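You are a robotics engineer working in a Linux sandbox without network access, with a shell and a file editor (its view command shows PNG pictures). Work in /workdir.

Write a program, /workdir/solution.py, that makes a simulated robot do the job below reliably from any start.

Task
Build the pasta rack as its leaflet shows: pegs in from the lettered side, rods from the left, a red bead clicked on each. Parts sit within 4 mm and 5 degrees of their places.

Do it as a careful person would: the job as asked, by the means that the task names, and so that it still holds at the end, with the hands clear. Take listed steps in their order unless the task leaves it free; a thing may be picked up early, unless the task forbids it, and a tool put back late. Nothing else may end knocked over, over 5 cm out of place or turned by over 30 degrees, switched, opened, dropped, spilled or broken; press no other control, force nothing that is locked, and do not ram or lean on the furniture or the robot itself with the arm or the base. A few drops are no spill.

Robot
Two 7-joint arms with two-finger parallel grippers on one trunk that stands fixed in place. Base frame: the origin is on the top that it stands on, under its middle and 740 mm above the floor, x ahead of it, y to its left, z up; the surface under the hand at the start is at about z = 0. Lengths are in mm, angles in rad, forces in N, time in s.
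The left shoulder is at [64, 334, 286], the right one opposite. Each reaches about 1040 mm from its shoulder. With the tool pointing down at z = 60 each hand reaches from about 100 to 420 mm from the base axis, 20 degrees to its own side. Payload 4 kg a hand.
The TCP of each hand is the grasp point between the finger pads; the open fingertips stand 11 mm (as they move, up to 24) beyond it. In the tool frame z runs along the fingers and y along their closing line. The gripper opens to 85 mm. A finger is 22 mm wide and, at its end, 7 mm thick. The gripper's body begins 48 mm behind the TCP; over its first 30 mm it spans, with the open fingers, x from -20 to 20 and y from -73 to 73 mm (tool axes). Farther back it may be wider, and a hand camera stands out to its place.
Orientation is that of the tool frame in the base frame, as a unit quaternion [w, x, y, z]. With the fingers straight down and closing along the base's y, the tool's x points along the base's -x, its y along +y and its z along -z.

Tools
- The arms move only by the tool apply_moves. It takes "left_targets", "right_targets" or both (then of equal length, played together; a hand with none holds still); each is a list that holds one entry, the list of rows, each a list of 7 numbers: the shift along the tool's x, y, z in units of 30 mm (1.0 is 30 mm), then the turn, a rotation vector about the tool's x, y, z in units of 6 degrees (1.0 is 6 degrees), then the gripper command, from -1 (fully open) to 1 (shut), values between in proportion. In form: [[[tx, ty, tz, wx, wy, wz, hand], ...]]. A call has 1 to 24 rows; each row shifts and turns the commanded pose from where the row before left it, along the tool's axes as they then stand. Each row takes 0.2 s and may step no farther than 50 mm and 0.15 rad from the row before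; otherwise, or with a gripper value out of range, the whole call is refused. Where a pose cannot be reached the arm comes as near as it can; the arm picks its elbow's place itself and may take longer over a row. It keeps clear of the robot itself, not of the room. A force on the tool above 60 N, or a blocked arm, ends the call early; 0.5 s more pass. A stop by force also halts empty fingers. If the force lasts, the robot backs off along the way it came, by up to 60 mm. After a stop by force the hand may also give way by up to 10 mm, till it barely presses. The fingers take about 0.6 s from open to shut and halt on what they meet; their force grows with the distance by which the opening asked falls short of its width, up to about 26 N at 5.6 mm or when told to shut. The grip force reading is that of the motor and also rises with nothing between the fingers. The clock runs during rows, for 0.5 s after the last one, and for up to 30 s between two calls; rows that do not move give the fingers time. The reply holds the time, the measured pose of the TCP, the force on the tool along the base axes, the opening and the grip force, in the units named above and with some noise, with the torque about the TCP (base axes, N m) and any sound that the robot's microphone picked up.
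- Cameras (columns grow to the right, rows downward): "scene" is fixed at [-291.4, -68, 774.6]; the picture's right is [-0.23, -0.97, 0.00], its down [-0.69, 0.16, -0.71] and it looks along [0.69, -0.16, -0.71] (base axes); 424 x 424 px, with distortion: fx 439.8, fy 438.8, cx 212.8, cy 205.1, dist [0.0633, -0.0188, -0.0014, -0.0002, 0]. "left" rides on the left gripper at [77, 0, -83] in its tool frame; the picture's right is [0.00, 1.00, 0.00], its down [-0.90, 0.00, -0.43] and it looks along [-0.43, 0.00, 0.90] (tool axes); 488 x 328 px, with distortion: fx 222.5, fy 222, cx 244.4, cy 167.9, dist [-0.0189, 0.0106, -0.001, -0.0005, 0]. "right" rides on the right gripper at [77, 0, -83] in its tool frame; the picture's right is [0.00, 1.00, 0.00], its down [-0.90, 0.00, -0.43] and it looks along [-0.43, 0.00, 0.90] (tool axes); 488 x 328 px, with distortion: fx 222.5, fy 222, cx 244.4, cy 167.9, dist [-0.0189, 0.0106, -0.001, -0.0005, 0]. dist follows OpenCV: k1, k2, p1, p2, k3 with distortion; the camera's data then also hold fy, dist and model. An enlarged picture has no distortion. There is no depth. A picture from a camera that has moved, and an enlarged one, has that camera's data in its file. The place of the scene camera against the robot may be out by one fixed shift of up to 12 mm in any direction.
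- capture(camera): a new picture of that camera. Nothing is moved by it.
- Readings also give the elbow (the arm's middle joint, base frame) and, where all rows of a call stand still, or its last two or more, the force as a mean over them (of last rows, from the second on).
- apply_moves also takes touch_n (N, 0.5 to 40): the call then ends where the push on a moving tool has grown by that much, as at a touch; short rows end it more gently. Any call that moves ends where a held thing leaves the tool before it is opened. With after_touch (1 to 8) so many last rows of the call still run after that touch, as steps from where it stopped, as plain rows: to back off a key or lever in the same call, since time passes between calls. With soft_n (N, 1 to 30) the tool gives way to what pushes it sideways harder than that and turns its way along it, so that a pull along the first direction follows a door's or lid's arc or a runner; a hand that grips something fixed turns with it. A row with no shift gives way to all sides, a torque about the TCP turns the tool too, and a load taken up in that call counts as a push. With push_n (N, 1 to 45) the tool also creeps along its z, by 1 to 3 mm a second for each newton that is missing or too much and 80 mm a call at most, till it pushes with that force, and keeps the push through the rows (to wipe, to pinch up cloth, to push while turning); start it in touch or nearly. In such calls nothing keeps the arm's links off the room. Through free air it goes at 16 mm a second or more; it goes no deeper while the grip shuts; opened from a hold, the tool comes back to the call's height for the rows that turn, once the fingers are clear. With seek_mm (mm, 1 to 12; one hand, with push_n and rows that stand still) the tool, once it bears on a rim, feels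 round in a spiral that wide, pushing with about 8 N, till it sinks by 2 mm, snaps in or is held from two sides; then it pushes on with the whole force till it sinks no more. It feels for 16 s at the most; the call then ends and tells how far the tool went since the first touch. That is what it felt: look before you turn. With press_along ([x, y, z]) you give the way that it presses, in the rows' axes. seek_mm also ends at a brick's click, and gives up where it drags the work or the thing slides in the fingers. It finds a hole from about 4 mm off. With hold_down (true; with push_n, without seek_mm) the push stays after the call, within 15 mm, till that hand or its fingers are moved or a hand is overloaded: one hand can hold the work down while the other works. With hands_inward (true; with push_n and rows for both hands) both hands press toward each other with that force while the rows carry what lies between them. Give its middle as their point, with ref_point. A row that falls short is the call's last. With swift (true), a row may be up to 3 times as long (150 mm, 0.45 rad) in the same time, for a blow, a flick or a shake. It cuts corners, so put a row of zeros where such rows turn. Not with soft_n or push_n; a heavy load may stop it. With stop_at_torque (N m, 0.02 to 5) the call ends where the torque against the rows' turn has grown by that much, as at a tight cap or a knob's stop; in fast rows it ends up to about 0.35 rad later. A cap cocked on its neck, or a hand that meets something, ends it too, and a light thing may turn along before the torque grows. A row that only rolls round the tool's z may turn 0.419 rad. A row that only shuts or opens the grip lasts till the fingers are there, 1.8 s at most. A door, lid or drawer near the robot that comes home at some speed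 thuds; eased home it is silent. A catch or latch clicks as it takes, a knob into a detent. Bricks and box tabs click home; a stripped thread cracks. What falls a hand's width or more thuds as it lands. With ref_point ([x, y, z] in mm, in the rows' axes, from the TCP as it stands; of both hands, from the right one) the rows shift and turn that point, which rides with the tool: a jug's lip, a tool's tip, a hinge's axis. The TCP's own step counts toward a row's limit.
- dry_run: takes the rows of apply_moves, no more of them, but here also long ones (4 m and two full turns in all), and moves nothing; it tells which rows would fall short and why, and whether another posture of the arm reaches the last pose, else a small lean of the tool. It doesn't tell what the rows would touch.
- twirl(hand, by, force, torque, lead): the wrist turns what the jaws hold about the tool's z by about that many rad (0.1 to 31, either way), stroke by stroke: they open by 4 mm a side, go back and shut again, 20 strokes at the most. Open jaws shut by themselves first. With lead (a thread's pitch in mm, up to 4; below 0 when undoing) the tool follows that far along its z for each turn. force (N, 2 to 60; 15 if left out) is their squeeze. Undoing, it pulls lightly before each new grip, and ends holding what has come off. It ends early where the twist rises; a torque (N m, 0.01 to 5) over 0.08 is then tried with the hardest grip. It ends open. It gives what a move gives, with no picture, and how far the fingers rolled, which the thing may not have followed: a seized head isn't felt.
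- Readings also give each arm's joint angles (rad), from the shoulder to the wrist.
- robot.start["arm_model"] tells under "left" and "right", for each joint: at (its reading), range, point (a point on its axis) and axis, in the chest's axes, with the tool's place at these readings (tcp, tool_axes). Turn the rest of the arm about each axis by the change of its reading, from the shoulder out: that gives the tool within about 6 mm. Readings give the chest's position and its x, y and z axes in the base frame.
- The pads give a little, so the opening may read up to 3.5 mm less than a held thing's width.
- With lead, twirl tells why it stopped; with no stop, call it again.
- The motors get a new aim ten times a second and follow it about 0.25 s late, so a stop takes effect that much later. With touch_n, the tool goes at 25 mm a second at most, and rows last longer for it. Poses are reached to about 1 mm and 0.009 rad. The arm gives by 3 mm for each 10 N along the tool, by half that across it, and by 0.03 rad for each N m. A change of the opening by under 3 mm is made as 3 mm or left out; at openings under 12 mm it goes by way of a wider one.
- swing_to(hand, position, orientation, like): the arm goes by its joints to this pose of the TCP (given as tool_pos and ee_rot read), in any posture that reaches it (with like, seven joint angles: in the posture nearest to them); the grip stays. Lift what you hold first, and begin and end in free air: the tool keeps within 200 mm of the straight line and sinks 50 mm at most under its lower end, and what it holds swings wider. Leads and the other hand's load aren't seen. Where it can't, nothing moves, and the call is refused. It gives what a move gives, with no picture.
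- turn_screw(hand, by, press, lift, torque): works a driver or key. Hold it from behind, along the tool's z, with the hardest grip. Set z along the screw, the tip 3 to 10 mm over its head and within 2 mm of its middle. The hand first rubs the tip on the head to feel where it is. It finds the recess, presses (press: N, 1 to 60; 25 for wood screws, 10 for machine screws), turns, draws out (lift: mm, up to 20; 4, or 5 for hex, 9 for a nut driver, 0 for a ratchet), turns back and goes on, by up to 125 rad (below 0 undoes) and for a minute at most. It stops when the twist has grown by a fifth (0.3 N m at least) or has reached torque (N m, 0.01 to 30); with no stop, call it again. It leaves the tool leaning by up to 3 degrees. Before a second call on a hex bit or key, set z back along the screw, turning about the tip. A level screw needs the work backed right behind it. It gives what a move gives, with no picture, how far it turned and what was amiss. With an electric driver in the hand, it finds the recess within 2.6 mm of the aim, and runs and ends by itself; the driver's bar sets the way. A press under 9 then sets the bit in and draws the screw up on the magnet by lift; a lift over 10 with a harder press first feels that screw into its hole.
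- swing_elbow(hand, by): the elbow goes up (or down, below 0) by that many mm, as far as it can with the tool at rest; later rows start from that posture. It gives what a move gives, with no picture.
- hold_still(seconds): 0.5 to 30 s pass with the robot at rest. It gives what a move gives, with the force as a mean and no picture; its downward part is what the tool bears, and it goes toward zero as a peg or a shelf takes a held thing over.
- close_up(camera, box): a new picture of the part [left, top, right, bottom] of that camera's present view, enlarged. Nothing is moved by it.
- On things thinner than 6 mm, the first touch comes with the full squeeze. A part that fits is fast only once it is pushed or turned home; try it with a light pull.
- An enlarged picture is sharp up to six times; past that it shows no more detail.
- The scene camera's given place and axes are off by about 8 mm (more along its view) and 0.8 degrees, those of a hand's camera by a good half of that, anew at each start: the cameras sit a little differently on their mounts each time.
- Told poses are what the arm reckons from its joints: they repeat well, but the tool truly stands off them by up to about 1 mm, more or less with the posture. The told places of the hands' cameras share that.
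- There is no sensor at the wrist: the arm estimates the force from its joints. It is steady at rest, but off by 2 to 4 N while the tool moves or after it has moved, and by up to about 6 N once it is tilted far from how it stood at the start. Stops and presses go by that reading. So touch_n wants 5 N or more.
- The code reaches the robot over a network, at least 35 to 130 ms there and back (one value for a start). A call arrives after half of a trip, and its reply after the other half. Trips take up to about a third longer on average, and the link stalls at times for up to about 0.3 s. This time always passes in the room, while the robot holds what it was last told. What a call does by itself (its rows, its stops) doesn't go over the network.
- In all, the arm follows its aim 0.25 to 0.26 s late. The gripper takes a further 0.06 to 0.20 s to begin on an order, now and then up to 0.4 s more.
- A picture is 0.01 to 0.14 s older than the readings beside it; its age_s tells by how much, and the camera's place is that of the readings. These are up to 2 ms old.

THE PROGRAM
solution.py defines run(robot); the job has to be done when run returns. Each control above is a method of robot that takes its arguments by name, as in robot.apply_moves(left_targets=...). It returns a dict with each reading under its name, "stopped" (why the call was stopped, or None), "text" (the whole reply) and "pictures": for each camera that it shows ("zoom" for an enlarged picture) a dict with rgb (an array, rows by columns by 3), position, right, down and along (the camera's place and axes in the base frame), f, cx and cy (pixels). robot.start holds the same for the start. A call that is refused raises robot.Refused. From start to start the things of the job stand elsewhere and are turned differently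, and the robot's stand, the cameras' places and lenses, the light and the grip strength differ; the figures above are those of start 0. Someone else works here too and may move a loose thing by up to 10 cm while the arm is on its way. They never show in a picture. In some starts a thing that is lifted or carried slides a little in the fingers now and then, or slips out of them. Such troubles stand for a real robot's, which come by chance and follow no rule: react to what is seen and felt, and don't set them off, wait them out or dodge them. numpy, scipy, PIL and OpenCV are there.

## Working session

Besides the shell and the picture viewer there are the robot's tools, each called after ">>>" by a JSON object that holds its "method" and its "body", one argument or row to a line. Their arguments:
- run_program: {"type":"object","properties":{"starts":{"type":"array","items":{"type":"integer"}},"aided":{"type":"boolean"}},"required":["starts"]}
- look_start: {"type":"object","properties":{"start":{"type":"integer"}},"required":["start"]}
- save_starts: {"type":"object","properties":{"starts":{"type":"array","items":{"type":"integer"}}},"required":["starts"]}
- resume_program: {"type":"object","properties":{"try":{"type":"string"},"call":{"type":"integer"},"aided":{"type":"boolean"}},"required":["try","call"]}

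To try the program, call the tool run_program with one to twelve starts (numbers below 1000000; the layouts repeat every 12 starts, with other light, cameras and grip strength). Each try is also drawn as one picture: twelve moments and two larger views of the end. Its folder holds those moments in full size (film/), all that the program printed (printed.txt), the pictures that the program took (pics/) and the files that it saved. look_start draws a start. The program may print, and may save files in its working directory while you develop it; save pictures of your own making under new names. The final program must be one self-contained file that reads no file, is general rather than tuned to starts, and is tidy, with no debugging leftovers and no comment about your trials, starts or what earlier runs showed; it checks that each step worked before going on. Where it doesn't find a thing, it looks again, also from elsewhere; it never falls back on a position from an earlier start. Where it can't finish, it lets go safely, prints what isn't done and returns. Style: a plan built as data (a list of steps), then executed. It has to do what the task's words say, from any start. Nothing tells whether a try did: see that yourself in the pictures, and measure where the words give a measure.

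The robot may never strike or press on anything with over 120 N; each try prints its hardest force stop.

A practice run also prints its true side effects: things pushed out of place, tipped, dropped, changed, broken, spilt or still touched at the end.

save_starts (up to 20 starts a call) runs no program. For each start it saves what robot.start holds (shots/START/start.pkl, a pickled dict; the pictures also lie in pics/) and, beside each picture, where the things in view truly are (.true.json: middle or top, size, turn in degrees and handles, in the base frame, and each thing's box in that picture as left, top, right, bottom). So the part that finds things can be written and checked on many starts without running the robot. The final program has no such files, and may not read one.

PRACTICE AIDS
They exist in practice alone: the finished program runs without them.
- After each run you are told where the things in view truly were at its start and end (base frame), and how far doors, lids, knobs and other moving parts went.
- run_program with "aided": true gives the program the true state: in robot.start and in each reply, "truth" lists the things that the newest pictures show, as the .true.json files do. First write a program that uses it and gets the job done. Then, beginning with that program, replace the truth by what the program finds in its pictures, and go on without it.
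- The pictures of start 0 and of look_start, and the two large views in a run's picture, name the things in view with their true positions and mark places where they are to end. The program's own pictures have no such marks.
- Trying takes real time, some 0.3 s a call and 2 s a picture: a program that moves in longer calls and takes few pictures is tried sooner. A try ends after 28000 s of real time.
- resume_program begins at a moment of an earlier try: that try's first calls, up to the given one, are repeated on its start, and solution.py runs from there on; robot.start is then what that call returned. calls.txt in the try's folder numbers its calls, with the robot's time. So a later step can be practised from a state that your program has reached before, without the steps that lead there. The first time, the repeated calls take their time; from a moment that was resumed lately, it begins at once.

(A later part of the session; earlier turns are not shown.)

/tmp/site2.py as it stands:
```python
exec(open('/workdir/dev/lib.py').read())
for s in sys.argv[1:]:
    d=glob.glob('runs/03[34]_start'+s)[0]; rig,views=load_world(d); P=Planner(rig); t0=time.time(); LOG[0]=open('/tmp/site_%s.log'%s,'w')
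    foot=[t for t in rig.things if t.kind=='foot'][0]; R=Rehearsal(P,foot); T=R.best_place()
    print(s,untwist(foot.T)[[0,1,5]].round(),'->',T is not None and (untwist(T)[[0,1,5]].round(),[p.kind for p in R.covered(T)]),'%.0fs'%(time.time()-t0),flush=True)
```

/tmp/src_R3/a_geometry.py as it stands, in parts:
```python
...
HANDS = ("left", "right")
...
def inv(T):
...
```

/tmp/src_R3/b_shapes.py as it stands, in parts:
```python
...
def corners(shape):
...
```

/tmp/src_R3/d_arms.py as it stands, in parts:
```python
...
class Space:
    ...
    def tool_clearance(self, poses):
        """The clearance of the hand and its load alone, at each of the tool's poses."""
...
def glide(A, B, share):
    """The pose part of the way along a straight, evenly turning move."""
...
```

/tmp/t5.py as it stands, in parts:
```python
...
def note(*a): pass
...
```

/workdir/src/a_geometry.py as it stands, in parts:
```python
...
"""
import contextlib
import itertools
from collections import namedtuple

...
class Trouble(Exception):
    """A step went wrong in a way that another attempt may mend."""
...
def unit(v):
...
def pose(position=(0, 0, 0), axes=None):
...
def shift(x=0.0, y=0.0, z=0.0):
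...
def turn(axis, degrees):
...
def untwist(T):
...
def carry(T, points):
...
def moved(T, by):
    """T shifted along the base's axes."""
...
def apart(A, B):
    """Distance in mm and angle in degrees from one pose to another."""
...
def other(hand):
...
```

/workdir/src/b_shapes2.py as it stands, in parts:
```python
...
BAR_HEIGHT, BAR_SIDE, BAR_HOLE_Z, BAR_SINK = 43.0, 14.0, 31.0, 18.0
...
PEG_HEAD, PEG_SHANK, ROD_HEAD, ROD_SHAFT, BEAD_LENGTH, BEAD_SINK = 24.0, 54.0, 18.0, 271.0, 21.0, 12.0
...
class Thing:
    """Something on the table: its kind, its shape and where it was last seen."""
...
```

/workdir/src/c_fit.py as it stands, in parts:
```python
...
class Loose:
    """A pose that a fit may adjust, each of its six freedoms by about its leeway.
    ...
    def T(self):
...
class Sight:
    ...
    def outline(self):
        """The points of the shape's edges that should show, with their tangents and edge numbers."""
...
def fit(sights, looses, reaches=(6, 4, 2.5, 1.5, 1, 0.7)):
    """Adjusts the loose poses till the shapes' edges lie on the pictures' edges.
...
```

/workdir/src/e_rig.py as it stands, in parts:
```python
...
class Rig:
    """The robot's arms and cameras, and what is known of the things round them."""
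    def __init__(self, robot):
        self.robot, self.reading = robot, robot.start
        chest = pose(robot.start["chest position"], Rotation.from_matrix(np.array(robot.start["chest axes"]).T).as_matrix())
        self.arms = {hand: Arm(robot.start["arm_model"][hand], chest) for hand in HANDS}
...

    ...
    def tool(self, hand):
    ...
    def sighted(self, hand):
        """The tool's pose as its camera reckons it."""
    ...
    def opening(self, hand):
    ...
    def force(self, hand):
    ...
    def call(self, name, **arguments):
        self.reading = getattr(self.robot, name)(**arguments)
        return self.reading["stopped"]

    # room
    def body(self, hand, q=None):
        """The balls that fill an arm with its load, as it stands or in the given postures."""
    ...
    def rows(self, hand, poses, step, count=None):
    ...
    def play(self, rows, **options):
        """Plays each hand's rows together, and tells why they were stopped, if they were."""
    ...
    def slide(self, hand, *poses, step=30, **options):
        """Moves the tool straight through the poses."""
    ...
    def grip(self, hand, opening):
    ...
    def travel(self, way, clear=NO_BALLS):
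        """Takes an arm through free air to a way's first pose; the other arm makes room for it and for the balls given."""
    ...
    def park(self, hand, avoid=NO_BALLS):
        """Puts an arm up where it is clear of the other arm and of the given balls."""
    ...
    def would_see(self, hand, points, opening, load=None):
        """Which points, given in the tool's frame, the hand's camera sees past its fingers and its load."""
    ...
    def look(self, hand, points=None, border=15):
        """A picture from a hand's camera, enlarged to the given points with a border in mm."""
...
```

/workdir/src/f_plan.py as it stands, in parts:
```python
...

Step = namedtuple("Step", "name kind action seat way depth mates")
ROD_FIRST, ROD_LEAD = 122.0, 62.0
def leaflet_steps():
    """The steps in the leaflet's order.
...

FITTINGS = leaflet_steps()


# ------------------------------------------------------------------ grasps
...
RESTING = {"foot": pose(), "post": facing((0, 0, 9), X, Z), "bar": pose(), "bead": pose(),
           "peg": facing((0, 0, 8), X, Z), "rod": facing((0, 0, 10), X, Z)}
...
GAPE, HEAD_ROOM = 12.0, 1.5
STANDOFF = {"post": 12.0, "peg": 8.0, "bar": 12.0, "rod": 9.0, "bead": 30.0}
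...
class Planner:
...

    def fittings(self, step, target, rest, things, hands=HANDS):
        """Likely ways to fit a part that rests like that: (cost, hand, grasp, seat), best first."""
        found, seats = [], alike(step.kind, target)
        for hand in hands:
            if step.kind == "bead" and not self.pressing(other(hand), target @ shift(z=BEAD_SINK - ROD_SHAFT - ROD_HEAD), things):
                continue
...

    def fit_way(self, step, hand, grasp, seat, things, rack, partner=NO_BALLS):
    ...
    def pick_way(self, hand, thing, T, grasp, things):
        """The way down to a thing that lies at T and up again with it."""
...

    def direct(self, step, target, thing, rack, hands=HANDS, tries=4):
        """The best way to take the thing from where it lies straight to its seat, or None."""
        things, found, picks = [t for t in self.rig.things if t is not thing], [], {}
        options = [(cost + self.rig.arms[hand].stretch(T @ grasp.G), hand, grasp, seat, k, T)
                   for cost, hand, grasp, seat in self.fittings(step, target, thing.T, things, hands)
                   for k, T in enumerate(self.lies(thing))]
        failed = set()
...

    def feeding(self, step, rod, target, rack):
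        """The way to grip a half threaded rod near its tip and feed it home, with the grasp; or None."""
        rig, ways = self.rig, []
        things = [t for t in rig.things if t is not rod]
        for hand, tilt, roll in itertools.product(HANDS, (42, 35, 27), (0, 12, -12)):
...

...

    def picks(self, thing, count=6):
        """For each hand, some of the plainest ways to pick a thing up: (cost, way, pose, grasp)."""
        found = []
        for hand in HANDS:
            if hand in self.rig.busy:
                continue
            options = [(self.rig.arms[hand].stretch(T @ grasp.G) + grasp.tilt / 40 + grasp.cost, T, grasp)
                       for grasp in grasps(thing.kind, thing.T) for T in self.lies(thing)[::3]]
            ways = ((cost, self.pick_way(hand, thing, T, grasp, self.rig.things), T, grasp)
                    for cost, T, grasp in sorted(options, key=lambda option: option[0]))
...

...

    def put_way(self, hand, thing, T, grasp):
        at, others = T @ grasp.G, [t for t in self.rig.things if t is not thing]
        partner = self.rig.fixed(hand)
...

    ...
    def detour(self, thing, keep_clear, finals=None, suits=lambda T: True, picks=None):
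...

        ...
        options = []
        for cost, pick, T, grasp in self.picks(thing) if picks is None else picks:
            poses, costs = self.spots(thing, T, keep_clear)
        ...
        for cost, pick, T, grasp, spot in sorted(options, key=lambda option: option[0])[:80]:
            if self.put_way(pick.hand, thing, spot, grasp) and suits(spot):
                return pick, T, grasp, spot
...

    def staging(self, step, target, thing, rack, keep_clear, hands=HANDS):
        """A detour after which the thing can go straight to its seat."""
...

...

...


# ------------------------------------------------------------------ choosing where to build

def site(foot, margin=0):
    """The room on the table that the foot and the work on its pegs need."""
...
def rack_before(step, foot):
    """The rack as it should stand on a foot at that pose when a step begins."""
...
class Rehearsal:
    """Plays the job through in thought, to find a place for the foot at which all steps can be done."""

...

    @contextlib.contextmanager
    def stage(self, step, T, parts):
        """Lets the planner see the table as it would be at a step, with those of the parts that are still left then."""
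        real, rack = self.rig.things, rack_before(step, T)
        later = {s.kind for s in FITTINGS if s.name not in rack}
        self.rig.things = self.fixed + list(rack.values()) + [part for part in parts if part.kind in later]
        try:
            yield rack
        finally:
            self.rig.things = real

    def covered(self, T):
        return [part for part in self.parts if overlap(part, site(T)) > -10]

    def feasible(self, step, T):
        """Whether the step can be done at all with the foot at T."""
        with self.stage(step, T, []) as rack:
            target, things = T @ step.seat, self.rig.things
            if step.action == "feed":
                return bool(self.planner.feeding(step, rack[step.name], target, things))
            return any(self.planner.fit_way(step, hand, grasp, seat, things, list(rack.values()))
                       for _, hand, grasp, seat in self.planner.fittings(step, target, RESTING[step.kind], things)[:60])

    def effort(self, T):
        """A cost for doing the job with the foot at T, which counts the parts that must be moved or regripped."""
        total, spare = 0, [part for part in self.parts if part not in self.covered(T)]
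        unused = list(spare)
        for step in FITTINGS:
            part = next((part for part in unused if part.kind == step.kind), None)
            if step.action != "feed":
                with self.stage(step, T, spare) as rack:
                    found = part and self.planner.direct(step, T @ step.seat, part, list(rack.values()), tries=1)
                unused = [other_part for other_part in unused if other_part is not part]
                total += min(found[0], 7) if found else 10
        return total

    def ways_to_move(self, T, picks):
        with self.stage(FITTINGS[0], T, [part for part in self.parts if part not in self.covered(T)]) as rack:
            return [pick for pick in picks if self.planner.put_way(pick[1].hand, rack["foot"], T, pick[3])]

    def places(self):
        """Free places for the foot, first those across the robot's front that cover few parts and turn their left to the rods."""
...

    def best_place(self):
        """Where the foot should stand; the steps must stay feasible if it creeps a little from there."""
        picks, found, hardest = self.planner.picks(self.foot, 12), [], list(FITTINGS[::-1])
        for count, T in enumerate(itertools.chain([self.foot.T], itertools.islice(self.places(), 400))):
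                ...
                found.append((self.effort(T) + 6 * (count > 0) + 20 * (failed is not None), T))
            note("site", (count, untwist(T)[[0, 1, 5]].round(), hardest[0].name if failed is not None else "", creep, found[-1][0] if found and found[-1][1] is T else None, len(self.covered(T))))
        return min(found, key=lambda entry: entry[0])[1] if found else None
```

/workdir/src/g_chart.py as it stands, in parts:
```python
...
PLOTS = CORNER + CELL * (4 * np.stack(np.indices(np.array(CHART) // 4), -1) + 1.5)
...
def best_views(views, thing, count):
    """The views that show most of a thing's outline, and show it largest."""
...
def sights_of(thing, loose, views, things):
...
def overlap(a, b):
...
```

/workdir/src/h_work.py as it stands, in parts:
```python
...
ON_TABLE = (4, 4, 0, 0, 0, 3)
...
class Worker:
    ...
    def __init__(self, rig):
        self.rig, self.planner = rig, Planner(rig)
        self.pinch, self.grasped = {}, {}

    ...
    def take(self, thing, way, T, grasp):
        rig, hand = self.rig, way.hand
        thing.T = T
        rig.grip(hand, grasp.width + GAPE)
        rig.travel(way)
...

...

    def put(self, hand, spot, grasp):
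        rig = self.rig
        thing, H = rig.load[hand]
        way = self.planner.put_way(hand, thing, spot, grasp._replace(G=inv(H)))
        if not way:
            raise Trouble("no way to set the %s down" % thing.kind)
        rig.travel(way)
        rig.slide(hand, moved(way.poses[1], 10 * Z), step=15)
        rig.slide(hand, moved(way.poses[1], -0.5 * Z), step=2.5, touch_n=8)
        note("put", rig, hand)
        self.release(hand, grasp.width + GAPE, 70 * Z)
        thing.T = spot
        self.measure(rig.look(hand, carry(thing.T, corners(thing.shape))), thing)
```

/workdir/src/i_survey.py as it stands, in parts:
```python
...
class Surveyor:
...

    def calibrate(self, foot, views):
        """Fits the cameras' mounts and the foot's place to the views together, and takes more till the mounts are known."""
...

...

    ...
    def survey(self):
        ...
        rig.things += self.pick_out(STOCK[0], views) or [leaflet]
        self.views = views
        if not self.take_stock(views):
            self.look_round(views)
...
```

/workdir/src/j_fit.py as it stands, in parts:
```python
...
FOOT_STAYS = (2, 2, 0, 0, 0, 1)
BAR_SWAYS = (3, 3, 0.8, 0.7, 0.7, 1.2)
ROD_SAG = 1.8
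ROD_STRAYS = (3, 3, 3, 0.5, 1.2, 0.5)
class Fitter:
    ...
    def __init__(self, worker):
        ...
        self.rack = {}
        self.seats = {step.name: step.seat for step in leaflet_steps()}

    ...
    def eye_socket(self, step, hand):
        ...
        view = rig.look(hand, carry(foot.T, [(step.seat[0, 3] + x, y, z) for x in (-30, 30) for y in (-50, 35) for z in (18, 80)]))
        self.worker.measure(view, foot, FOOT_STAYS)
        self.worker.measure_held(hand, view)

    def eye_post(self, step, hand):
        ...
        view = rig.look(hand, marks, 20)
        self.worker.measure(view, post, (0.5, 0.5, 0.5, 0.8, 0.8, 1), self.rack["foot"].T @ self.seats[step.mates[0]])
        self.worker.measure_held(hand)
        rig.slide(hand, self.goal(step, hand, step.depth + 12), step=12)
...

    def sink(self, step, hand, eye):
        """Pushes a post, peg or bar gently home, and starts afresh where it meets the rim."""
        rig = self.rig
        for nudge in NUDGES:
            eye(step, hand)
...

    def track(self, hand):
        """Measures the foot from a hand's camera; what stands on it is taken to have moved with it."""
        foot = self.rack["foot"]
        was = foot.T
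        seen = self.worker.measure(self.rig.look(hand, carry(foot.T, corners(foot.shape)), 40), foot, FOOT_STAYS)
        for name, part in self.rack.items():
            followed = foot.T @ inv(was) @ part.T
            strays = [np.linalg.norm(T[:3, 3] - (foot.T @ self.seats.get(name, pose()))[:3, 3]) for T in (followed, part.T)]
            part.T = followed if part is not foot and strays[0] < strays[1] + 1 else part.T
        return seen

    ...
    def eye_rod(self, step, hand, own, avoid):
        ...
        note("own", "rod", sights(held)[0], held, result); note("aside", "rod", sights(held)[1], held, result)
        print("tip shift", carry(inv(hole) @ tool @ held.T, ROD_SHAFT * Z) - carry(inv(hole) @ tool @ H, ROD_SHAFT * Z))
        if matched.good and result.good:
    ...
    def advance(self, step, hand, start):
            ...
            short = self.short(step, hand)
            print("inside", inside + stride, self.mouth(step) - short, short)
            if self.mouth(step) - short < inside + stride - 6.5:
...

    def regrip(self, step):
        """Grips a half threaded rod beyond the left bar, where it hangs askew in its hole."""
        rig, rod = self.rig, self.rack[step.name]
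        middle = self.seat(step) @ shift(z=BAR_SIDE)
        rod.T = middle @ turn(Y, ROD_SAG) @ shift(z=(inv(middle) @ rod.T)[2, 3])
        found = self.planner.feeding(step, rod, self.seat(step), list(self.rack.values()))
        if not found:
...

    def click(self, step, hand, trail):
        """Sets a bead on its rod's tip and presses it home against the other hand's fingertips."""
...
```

```bash
cd /workdir && export OMP_NUM_THREADS=1 OPENBLAS_NUM_THREADS=1; (nohup python3 /tmp/site2.py 11 1 2 4 5 > /tmp/o1 2>&1 &); (nohup python3 /tmp/site2.py 7 8 9 10 > /tmp/o2 2>&1 &); sleep 3
python3 - <<'E'
p='/workdir/src/j_fit.py'; s=open(p).read()
a=s.index('    def click(self')
s=s[:a]+'''    def press(self, step, hand):
        """Presses a bead that sits on its rod's tip till it snaps, while the other hand holds its ground; tells whether it did."""
        rig, helper, along = self.rig, other(hand), self.seat(step)[:3, 2]
        ground = rig.tool(helper)[:3, 3]
        for _ in range(14):
            if "snap" in rig.heard or rig.force(hand) @ along > 45 or self.short(step, hand) < -9:
                break
            yielded = np.clip((ground - rig.tool(helper)[:3, 3]) @ along, -1.2, 1.2)
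            rig.play({h: rig.rows(h, [moved(rig.aim[h], along * (sign * 1.5 + yielded))], 5, 2) for h, sign in ((hand, -1), (helper, 1))})
            note("press %.1f" % self.short(step, hand), rig, hand); note("   other", rig, helper)
        snapped = "snap" in rig.heard
        rig.play({h: rig.rows(h, [moved(rig.aim[h], along * (along @ (rig.tool(h) - rig.aim[h])[:3, 3]))], 5, 3) for h in HANDS})
        note("eased %.1f" % self.short(step, hand), rig, hand)
        return snapped

    def click(self, step, hand, trail):
        """Sets a bead on its rod's tip and presses it home against the other hand's fingertips."""
        rig, helper, rod = self.rig, other(hand), self.rack[step.mates[0]]
        self.track(hand)
        self.back(step, helper, rig.body(hand, trail[::2]))
        try:
            for nudge in NUDGES:
                rig.slide(hand, self.goal(step, hand, step.depth + STANDOFF["bead"]), step=10)
                self.worker.measure_held(hand, self.eye_bar(hand, "right cross bar"))
                clear = carry(inv(self.seat(step)) @ rod.T, ROD_SHAFT * Z)[2] + 5
                start, rig.heard = self.before(step, hand, clear, nudge), ""
                rig.slide(hand, moved(start, (2 - clear) * self.seat(step)[:3, 2]), step=2, touch_n=6)
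                note("set %.1f of %.1f" % (self.short(step, hand), clear - 5), rig, hand)
                if self.short(step, hand) < clear - 11.5 and self.press(step, hand):
                    return
            raise Trouble("%s does not click home" % step.name)
        finally:
            rig.slide(helper, moved(rig.aim[helper], -35 * rod.T[:3, 2]), step=12)
'''
s=s.replace('''        self.worker.measure(view, foot, FOOT_STAYS)
        self.worker.measure_held(hand, view)''','''        if not self.worker.measure(view, foot, FOOT_STAYS):
            raise Trouble("the foot is not where it was")
        self.worker.measure_held(hand, view)''')
s=s.replace('''        self.worker.measure(view, post, (0.5, 0.5, 0.5, 0.8, 0.8, 1), self.rack["foot"].T @ self.seats[step.mates[0]])
''','''        if not self.worker.measure(view, post, POST_SWAYS, self.rack["foot"].T @ self.seats[step.mates[0]]):
            raise Trouble("the %s is not where it was" % step.mates[0])
''')
s=s.replace("BAR_SWAYS = ","POST_SWAYS = (0.5, 0.5, 0.5, 0.8, 0.8, 1)\nBAR_SWAYS = ")
s=s.replace("for step in leaflet_steps()}","for step in FITTINGS}")
s=s.replace('''    def sink(self, step, hand, eye):
        """Pushes a post, peg or bar gently home, and starts afresh where it meets the rim."""
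        rig = self.rig
''','''    def sink(self, step, hand, trail):
        """Lowers a post or bar gently into its seat, and starts afresh where it meets the rim."""
        rig, eye = self.rig, self.eye_socket if step.kind == "post" else self.eye_post
''')
s=s.replace('''        print("tip shift", carry''','''        note("tip shift", carry''').replace('''            print("inside", inside + stride, self.mouth(step) - short, short)''','''            note("inside", np.array([inside + stride, self.mouth(step) - short, short]))''')
open(p,'w').write(s)
p='/workdir/src/e_rig.py'; s=open(p).read()
s=s.replace('''        self.reading = getattr(self.robot, name)(**arguments)
        return''','''        self.reading = getattr(self.robot, name)(**arguments)
        self.heard += "".join(line for line in self.reading["text"].splitlines() if line.startswith("heard"))
        return''')
s=s.replace("self.robot, self.reading = robot, robot.start\n","self.robot, self.reading, self.heard = robot, robot.start, \"\"\n")
open(p,'w').write(s)
E
grep -h "left the tool" runs/0*/printed.txt | cut -c1-330 | head -5; sed -n 1,12p runs/030_start10/calls.txt | cut -c1-200
```

```text
#67 lifted t=109.7 pos [ 390.2 -118.4  109.7] F [ 1.2  0.5 -0.6] M [-0.09, 0.24, -0.04] open 0.0 36.7 | stopped in row 4 (left hand): the held thing left the tool; the commanded pose is now the measured one | []
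1 1.4 s apply_moves
2 4.5 s swing_to
3 5.7 s hold_still
4 5.8 s close_up
5 6.9 s apply_moves
6 9.6 s apply_moves
7 11.3 s apply_moves
8 12.3 s apply_moves
9 13.8 s apply_moves
10 13.9 s capture
11 16.3 s swing_to
12 18.4 s swing_to
```

```bash
cd /workdir && cat /tmp/o1 /tmp/o2; python3 - <<'E'
import re
p='/workdir/src/f_plan.py'; s=open(p).read()
def rep(a,b,n=1):
    global s
    assert s.count(a)>=1,a
    s=s.replace(a,b)
rep('Step = namedtuple("Step", "name kind action seat way depth mates")','Step = namedtuple("Step", "name kind action seat way depth mates", defaults=(None,) * 4)')
rep('''FITTINGS = leaflet_steps()
''','''FITTINGS = leaflet_steps()
PLAN = [Step("look at the table", None, "survey"), Step("foot", "foot", "stand"), *FITTINGS, Step("last look", None, "check")]
''')
rep('''    def direct(self, step, target, thing, rack, hands=HANDS, tries=4):
        """The best way to take the thing from where it lies straight to its seat, or None."""
        things, found, picks = [t for t in self.rig.things if t is not thing], [], {}''','''    def direct(self, step, target, thing, things, rack, tries=4):
        """The best way to take the thing from where it lies straight to its seat: (cost, pick, its pose, grasp), or None."""
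        things, found, picks = [t for t in things if t is not thing], [], {}''')
rep("self.fittings(step, target, thing.T, things, hands)\n","self.fittings(step, target, thing.T, things)\n")
rep("def fittings(self, step, target, rest, things, hands=HANDS):","def fittings(self, step, target, rest, things):")
rep('''        for hand in hands:
            if step.kind == "bead"''','''        for hand in HANDS:
            if step.kind == "bead"''')
rep('''    def feeding(self, step, rod, target, rack):''','''    def feeding(self, rod, target, things):''')
rep('''        things = [t for t in rig.things if t is not rod]''','''        things = [t for t in things if t is not rod]''')
rep('''    def picks(self, thing, count=6):''','''    def picks(self, thing, things, count=6):''')
rep('''            if hand in self.rig.busy:
                continue
            options = [(self.rig.arms''','''            options = [(self.rig.arms''')
rep("self.pick_way(hand, thing, T, grasp, self.rig.things), T, grasp)","self.pick_way(hand, thing, T, grasp, things), T, grasp)")
rep('''    def put_way(self, hand, thing, T, grasp):
        at, others = T @ grasp.G, [t for t in self.rig.things if t is not thing]''','''    def put_way(self, hand, thing, T, grasp, things):
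        at, others = T @ grasp.G, [t for t in things if t is not thing]''')
rep("self.picks(thing) if picks is None else picks","picks or self.picks(thing, self.rig.things)")
rep("self.put_way(pick.hand, thing, spot, grasp) and suits","self.put_way(pick.hand, thing, spot, grasp, self.rig.things) and suits")
a=s.index('    def staging('); b=s.index('# ------------------------------------------------------------------ choosing where')
s=s[:a]+'''    def staging(self, step, target, thing, things, rack, keep_clear):
        """A detour after which the thing can go straight to its seat, among the things that will be there then."""
        others = [t for t in things if t is not thing]
        finals = list({id(grasp): (hand, grasp) for _, hand, grasp, _ in self.fittings(step, target, thing.T, others)}.values())
        return finals and self.detour(thing, keep_clear, finals, lambda T: self.direct(step, target, Thing(thing.kind, T), others, rack, 1))


'''+s[b:]
a=s.index('    @contextlib.contextmanager'); b=s.index('    def places(self)')
s=s[:a]+'''    def stage(self, step, T, parts):
        """The things on the table and the rack's parts when a step begins, with those of the loose parts that are still left."""
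        rack = rack_before(step, T)
        later = {s.kind for s in FITTINGS if s.name not in rack}
        return self.fixed + list(rack.values()) + [part for part in parts if part.kind in later], list(rack.values())

    def uncovered(self, T):
        return [part for part in self.parts if overlap(part, site(T)) < -10]

    def feasible(self, step, T):
        """Whether the step can be done at all with the foot at T."""
        target, (things, rack) = T @ step.seat, self.stage(step, T, [])
        if step.action == "feed":
            return bool(self.planner.feeding(rack[-1], target, things))
        return any(self.planner.fit_way(step, hand, grasp, seat, things, rack)
                   for _, hand, grasp, seat in self.planner.fittings(step, target, RESTING[step.kind], things)[:60])

    def effort(self, T):
        """A cost for doing the job with the foot at T, which counts the parts that must be moved or regripped."""
        total, spare = 0, self.uncovered(T)
        for kind in STANDOFF:
            steps = [step for step in FITTINGS if step.kind == kind and step.action != "feed"]
            for step, part in itertools.zip_longest(steps, [part for part in spare if part.kind == kind]):
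                found = part and self.planner.direct(step, T @ step.seat, part, *self.stage(step, T, spare), 1)
                total += min(found[0], 7) if found else 10
        return total

    def ways_to_move(self, T, picks):
        things, rack = self.stage(FITTINGS[0], T, self.uncovered(T))
        return [(cost + put.cost / 2, pick, lie, grasp) for cost, pick, lie, grasp in picks
                for put in [self.planner.put_way(pick.hand, rack[0], T, grasp, things)] if put]

    def clearing(self, T):
        """The next part that is in the way of a rack at T, or would be shut in by it, with a detour for it; or None."""
        spare = self.uncovered(T)
        for part in self.parts:
            step = [step for step in FITTINGS if step.kind == part.kind and step.action != "feed"][-1]
            things, rack = self.stage(step, T, spare)
            if part not in spare or not self.planner.picks(part, rack, 1):
                detour = self.planner.staging(step, T @ step.seat, part, things, rack, [site(T, 50)]) or self.planner.detour(part, [site(T, 80)])
                if detour:
                    return part, detour
        return None

'''+s[b:]
rep("self.planner.picks(self.foot, 12), [], list(FITTINGS[::-1])","self.planner.picks(self.foot, self.fixed, 12), [], list(FITTINGS[::-1])")
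rep("len(self.covered(T))","len(self.parts) - len(self.uncovered(T))")
open(p,'w').write(s)
p='/workdir/src/a_geometry.py'; s=open(p).read(); rep("import contextlib\n",""); open(p,'w').write(s)

p='/workdir/src/h_work.py'; s=open(p).read()
rep("self.pinch, self.grasped = {}, {}","self.pinch, self.grasped, self.taken, self.in_hand = {}, {}, {}, None")
rep('''        rig, hand = self.rig, way.hand
        thing.T = T
''','''        rig, hand = self.rig, way.hand
        thing.T, self.taken[hand], self.in_hand = T, (0, way, T, grasp), thing
''')
a=s.index('    def put(self')
s=s[:a]+'''    def put(self, hand, spot, grasp):
        """Sets the hand's load down; if that has slid so far that the fingers would touch first, as it was taken."""
        rig = self.rig
        thing, H = rig.load[hand]
        way = (self.planner.put_way(hand, thing, spot, grasp._replace(G=inv(H)), rig.things)
               or self.planner.put_way(hand, thing, spot, grasp, rig.things))
        if not way:
            raise Trouble("no way to set the %s down" % thing.kind)
        rig.travel(way)
        if not rig.slide(hand, moved(way.poses[1], 8 * Z), step=5, touch_n=10):
            rig.slide(hand, moved(way.poses[1], -0.5 * Z), step=2, touch_n=8)
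        note("put", rig, hand)
        self.release(hand, grasp.width + GAPE, 70 * Z)
        thing.T = spot
        if not self.measure(rig.look(hand, carry(thing.T, corners(thing.shape))), thing):
            raise Trouble("the %s has not stayed where it was put" % thing.kind)
        self.in_hand = None

    def move(self, thing, detour):
        pick, T, grasp, spot = detour
        note("move", (thing.kind, pick.hand, grasp.tilt, thing.middle.round(), Thing(thing.kind, spot).middle.round()))
        self.take(thing, pick, T, grasp)
        self.put(pick.hand, spot, grasp)

    def withdraw(self, hand):
        """Takes a hand a little way out from among the things, by the clearest of a few straight moves."""
        rig, now = self.rig, self.rig.tool(hand)
        space = rig.space(hand, load=rig.load[hand], partner=rig.body(other(hand)))
        ways = [moved(now, 60 * unit(up * Z - back * now[:3, 2])) for up, back in ((1, 0), (1, 1), (0, 1))]
        room = [space.tool_clearance([glide(now, T, share) for share in (0.15, 0.3, 0.6, 1)]).clip(None, 20).sum() for T in ways]
        if space.tool_clearance([now])[0] < 20:
            rig.slide(hand, ways[np.argmax(room)], step=5, touch_n=15)
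'''
open(p,'w').write(s)

p='/workdir/src/j_fit.py'; s=open(p).read()
rep('''        middle = self.seat(step) @ shift(z=BAR_SIDE)
        rod.T = middle @ turn(Y, ROD_SAG) @ shift(z=(inv(middle) @ rod.T)[2, 3])
        found = self.planner.feeding(step, rod, self.seat(step), list(self.rack.values()))''','''        middle = self.hang(step)
        found = self.planner.feeding(rod, self.seat(step), rig.things)''')
rep('''    def regrip(self, step):
        """Grips a half threaded rod beyond the left bar, where it hangs askew in its hole."""''','''    def hang(self, step):
        """Reckons with a half threaded rod's hanging askew in the left bar, and gives the pose of the hole's middle."""
        rod, middle = self.rack[step.name], self.seat(step._replace(seat=self.seats[step.name])) @ shift(z=BAR_SIDE)
        rod.T = middle @ turn(Y, ROD_SAG) @ shift(z=(inv(middle) @ rod.T)[2, 3])
        return middle

    def regrip(self, step):
        """Grips a half threaded rod beyond the left bar."""''')
rep('''    def track(self, hand):
        """Measures the foot from a hand's camera; what stands on it is taken to have moved with it."""
        foot = self.rack["foot"]
        was = foot.T
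        seen = self.worker.measure(self.rig.look(hand, carry(foot.T, corners(foot.shape)), 40), foot, FOOT_STAYS)
''','''    def track(self, hand):
        foot = self.rack["foot"]
        return self.see_foot(self.rig.look(hand, carry(foot.T, corners(foot.shape)), 40))

    def see_foot(self, view):
        """Measures the foot in a view; what stands on it is taken to have moved with it."""
        foot = self.rack["foot"]
        was = foot.T
        seen = self.worker.measure(view, foot, FOOT_STAYS)
''')
s+='''
    def see_part(self, step, view):
        """Measures a fitted part in a view, and tells whether it shows in its seat."""
        part, seat, pivot = self.rack[step.name], self.seat(step), np.zeros(3)
        if step.kind == "bar":
            seat, pivot = self.rack["foot"].T @ step.seat, BAR_HOLE_Z * Z
        if step.kind == "rod" and step.action == "thread":
            pivot = (inv(seat) @ self.hang(step))[:3, 3]
        seen = self.worker.measure(view, part, SEATED[step.kind], seat, pivot)
        note("seated " + step.name, (seen, untwist(inv(self.seat(step)) @ part.T), untwist(inv(self.rack["foot"].T @ step.seat) @ part.T)))
        return seen

    def back_out(self, step, hand):
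        """Draws a held part clear of its seat, if it is in it."""
        rig = self.rig
        seat, short = self.seat(step), self.short(step, hand)
        inside = (self.mouth(step) if step.kind == "rod" else step.depth) + 25 - short
        if inside > 0 and np.linalg.norm(carry(inv(seat) @ rig.sighted(hand) @ rig.load[hand][1], np.zeros(3))[:2]) < 15:
            rig.slide(hand, moved(rig.aim[hand], -inside * seat[:3, :3] @ step.way), step=4, touch_n=15)
'''
rep("ROD_SAG = ",'SEATED = {"post": (0.5, 0.5, 1.5, 0.8, 0.8, 1), "peg": (0.8, 0.8, 2, 1, 1, 0), "bar": BAR_SWAYS,\n          "rod": (1, 1, 3, 0.6, 1.2, 0), "bead": (1, 1, 2, 1, 1, 0)}\nROD_SAG = ')
open(p,'w').write(s)

p='/workdir/src/i_survey.py'; s=open(p).read()
rep("        self.views = views\n","")
rep('''    def calibrate(self, foot, views):''','''    def views_of(self, thing):
        """Views of a thing, one after another: from where the hands are, and then from elsewhere."""
        rig, points, views = self.rig, carry(thing.T, corners(thing.shape)), []
        for hand in sorted(HANDS, key=lambda hand: np.linalg.norm(rig.eye(hand) - thing.middle)):
            shows = rig.would_see(hand, carry(inv(rig.tool(hand)), points), rig.opening(hand), rig.load[hand])
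            if shows.mean() > 0.45 and np.linalg.norm(rig.eye(hand) - thing.middle) < 480:
                yield rig.look(hand, points, 25)
        while len(views) < 3 and self.look_over(thing, views, slopes=(35, 50, 65, 80)):
            yield views[-1]

    def recount(self, place, loose):
        """Looks afresh, round a place and then ever wider, for what is missing and what of the loose things has moved."""
        views = []
        for radius in (170, 450, 3000):
            self.look_round(views, np.linalg.norm(PLOTS - place[:2], axis=-1) < radius)
            for thing in [thing for thing in loose if thing in self.rig.things]:
                at = Loose(thing.T, ON_TABLE, pose(thing.middle))
                sights = [sight for sight in sights_of(thing, at, best_views(views, thing, 3), self.known) if len(sight.outline()[0]) > 40]
                result = sights and fit(sights, [at])
                if sights and not result.good:
                    note("gone " + thing.kind, (thing.middle, result))
                    self.rig.things.remove(thing)
            if self.take_stock(views):
                break

    def calibrate(self, foot, views):''')
open(p,'w').write(s)
E
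cat > src/k_build.py <<'E'


# ------------------------------------------------------------------ carrying out the plan

ATTEMPTS = 6


class Builder:
    """Carries out the steps; each action raises Trouble unless it has seen that it worked."""

    def __init__(self, robot):
        self.rig = Rig(robot)
        self.surveyor, self.worker = Surveyor(self.rig), Worker(self.rig)
        self.fitter, self.planner = Fitter(self.worker), self.worker.planner
        self.rack, self.done, self.place = self.fitter.rack, [], None

    def loose(self, *kinds):
        return [thing for thing in self.rig.things if thing.kind in kinds and thing not in self.rack.values()]

    def to_do(self):
        return [step for step in PLAN if not any(step is past for past in self.done)]

    def keep_clear(self):
        return [] if self.place is None else [site(self.place, 60)]

    # the actions

    def survey(self, step):
        self.surveyor.survey()

    def stand(self, step):
        """Clears a place at which the arms can do all steps, and stands the foot there."""
        if not self.loose("foot") or any(self.surveyor.missing(kinds) for kinds in STOCK):
            raise Trouble("not all parts are to be found")
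        foot = self.loose("foot")[0]
        rehearsal = Rehearsal(self.planner, foot)
        if self.place is None:
            self.place = rehearsal.best_place()
        if self.place is None:
            raise Trouble("there is no place at which the rack can be built")
        for part, detour in itertools.islice(iter(lambda: rehearsal.clearing(self.place), None), 15):
            self.worker.move(part, detour)
        far, angle = apart(foot.T, self.place)
        if far > 10 or angle > 2:
            ways = rehearsal.ways_to_move(self.place, self.planner.picks(foot, self.rig.things, 12))
            if not ways or len(rehearsal.uncovered(self.place)) < len(rehearsal.parts):
                self.place = None
                raise Trouble("the foot can't be brought to its place")
            self.worker.move(foot, (*min(ways, key=lambda way: way[0])[1:], self.place))
            self.surveyor.calibrate(foot, [])
        self.rack["foot"] = foot

    def fetch(self, step):
        """Takes a part so that it can go straight to its seat; where none lies handy, first shifts one, or its neighbour."""
        rig, planner, target, rack = self.rig, self.planner, self.fitter.seat(step), list(self.rack.values())
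        for _ in range(4):
            parts = self.loose(step.kind)
            if not parts:
                raise Trouble("no %s is to be found" % step.kind)
            found = [(*way, part) for part in parts for way in [planner.direct(step, target, part, rig.things, rack)] if way]
            if found:
                _, pick, T, grasp, part = min(found, key=lambda entry: entry[0])
                note("fetch " + step.name, (pick.hand, grasp.tilt, grasp.G[:3, 3].round(), part.middle.round()))
                self.worker.take(part, pick, T, grasp)
                return pick.hand, grasp
            neighbours = sorted(self.loose(*STANDOFF), key=lambda t: -overlap(t, parts[0]) + 30 * rig.random.random())[:4]
            detours = itertools.chain(((part, planner.staging(step, target, part, rig.things, rack, self.keep_clear())) for part in parts),
                                      ((part, planner.detour(part, self.keep_clear())) for part in neighbours[1:] + neighbours[:1]))
            part, detour = next((entry for entry in detours if entry[1]), (None, None))
            if not detour:
                break
            self.worker.move(part, detour)
        raise Trouble("no %s can be brought to its seat" % step.kind)

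    def fit_part(self, step, insert):
        """Brings a part before its seat, has it inserted, lets go of it and looks whether it stays."""
        rig = self.rig
        if step.action == "feed":
            way, grasp = self.fitter.regrip(step)
        else:
            hand, grasp = self.fetch(step)
            way = self.fitter.approach(step, hand, grasp)
        rig.busy = {way.hand}
        insert(step, way.hand, way.trail)
        rig.busy, self.rack[step.name], self.worker.in_hand = set(), rig.load[way.hand][0], None
        self.done.append(step)
        if step.kind == "rod":
            self.worker.release(way.hand, grasp.width + GAPE, 55 * Z)
        else:
            self.worker.release(way.hand, grasp.width + GAPE / 2, -45 * rig.aim[way.hand][:3, 2])
        self.inspect([step])

    def sink(self, step):
        self.fit_part(step, self.fitter.sink)

    def thread(self, step):
        self.fit_part(step, self.fitter.thread)

    feed = thread

    def click(self, step):
        self.fit_part(step, self.fitter.click)

    def inspect(self, steps):
        """Looks whether the parts of these steps are in their seats; one that isn't counts as lost, and its steps as not done."""
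        for step in steps:
            if not any(self.fitter.see_part(step, view) for view in self.surveyor.views_of(self.rack[step.name])):
                self.worker.in_hand = self.rack.pop(step.name)
                self.done = [past for past in self.done if past.name != step.name]
                raise Trouble("%s is not in its seat" % step.name)

    def check(self, step=None):
        """Looks the whole rack over, as far as it is built."""
        if not any(self.fitter.see_foot(view) for view in self.surveyor.views_of(self.rack["foot"])):
            raise Trouble("the foot is not where it was")
        self.inspect({past.name: past for past in self.done if past.seat is not None}.values())

    # mending

    def unload(self, hand, step):
        """Frees a hand of its load: a half threaded rod stays in its bar, anything else goes back on the table."""
        rig, (part, H) = self.rig, self.rig.load[hand]
        part.T = rig.sighted(hand) @ H
        if rig.opening(hand) < 3:
            rig.load[hand] = None
        elif part in self.rack.values():
            self.worker.release(hand, rig.opening(hand) + GAPE, 55 * Z)
        else:
            if step.seat is not None and part.kind == step.kind:
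                self.fitter.back_out(step, hand)
            detour = self.planner.detour(part, [] if part.kind == "foot" else self.keep_clear(), picks=[self.worker.taken[hand]])
            if not detour:
                raise Trouble("there is no place for the %s" % part.kind)
            self.worker.put(hand, detour[3], detour[2])

    def let_go(self, step):
        rig = self.rig
        rig.busy = set()
        for hand in HANDS:
            if rig.load[hand]:
                self.unload(hand, step)
            elif 3 < rig.opening(hand) < 70 and rig.asked[hand] == 0:
                rig.grip(hand, rig.opening(hand) + GAPE)
            self.worker.withdraw(hand)

    def recover(self, step):
        """After a trouble: frees the hands, and finds out anew where the parts are."""
        self.let_go(step)
        if self.done:
            lost, self.worker.in_hand = self.worker.in_hand, None
            if lost in self.rig.things:
                self.rig.things.remove(lost)
            if lost or any(self.surveyor.missing(kinds) for kinds in STOCK):
                self.surveyor.recount(lost.middle if lost else 340 * X, self.loose("foot", *STANDOFF))
        if "foot" in self.rack:
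            self.check()

    def build(self):
        """Goes through the plan, mending what goes wrong, till all is done or a step has failed too often."""
        failures, shaken = Counter(), False
        while self.to_do() and max(failures.values(), default=0) < ATTEMPTS:
            step = self.to_do()[0]
            try:
                if shaken:
                    self.recover(last)
                shaken, last = False, step
                step = self.to_do()[0]
                note("STEP %s %s" % (step.name, step.action), self.rig.reading["clock"])
                getattr(self, step.action)(step)
                if step.seat is None:
                    self.done.append(step)
            except Trouble as trouble:
                print("%s: %s" % (step.name, trouble)); note("TROUBLE", str(trouble))
                failures[step.name] += 1
                shaken = True

    def finish(self):
        """Lets go of everything, takes the hands clear and tells what is left undone."""
        left = self.to_do()
        try:
            self.let_go(left[0] if left else PLAN[-1])
            for hand in HANDS if self.done else ():
                self.rig.park(hand)
        except Trouble as trouble:
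            print("clearing the hands: %s" % trouble)
        print("Not done: " + ", ".join(dict.fromkeys(step.name for step in left)) if left else "The rack is built.")


def run(robot):
    builder = Builder(robot)
    builder.build()
    builder.finish()
E
sed -i 's/from collections import namedtuple/from collections import Counter, namedtuple/' src/a_geometry.py; cat /tmp/o1 /tmp/o2
```

```text
11 [300. 213. -29.] -> (array([330., 210., -80.]), []) 127s
7 [259. 318. -92.] -> (array([330., 300., -90.]), []) 100s
11 [300. 213. -29.] -> (array([330., 210., -80.]), []) 127s
7 [259. 318. -92.] -> (array([330., 300., -90.]), []) 100s
```

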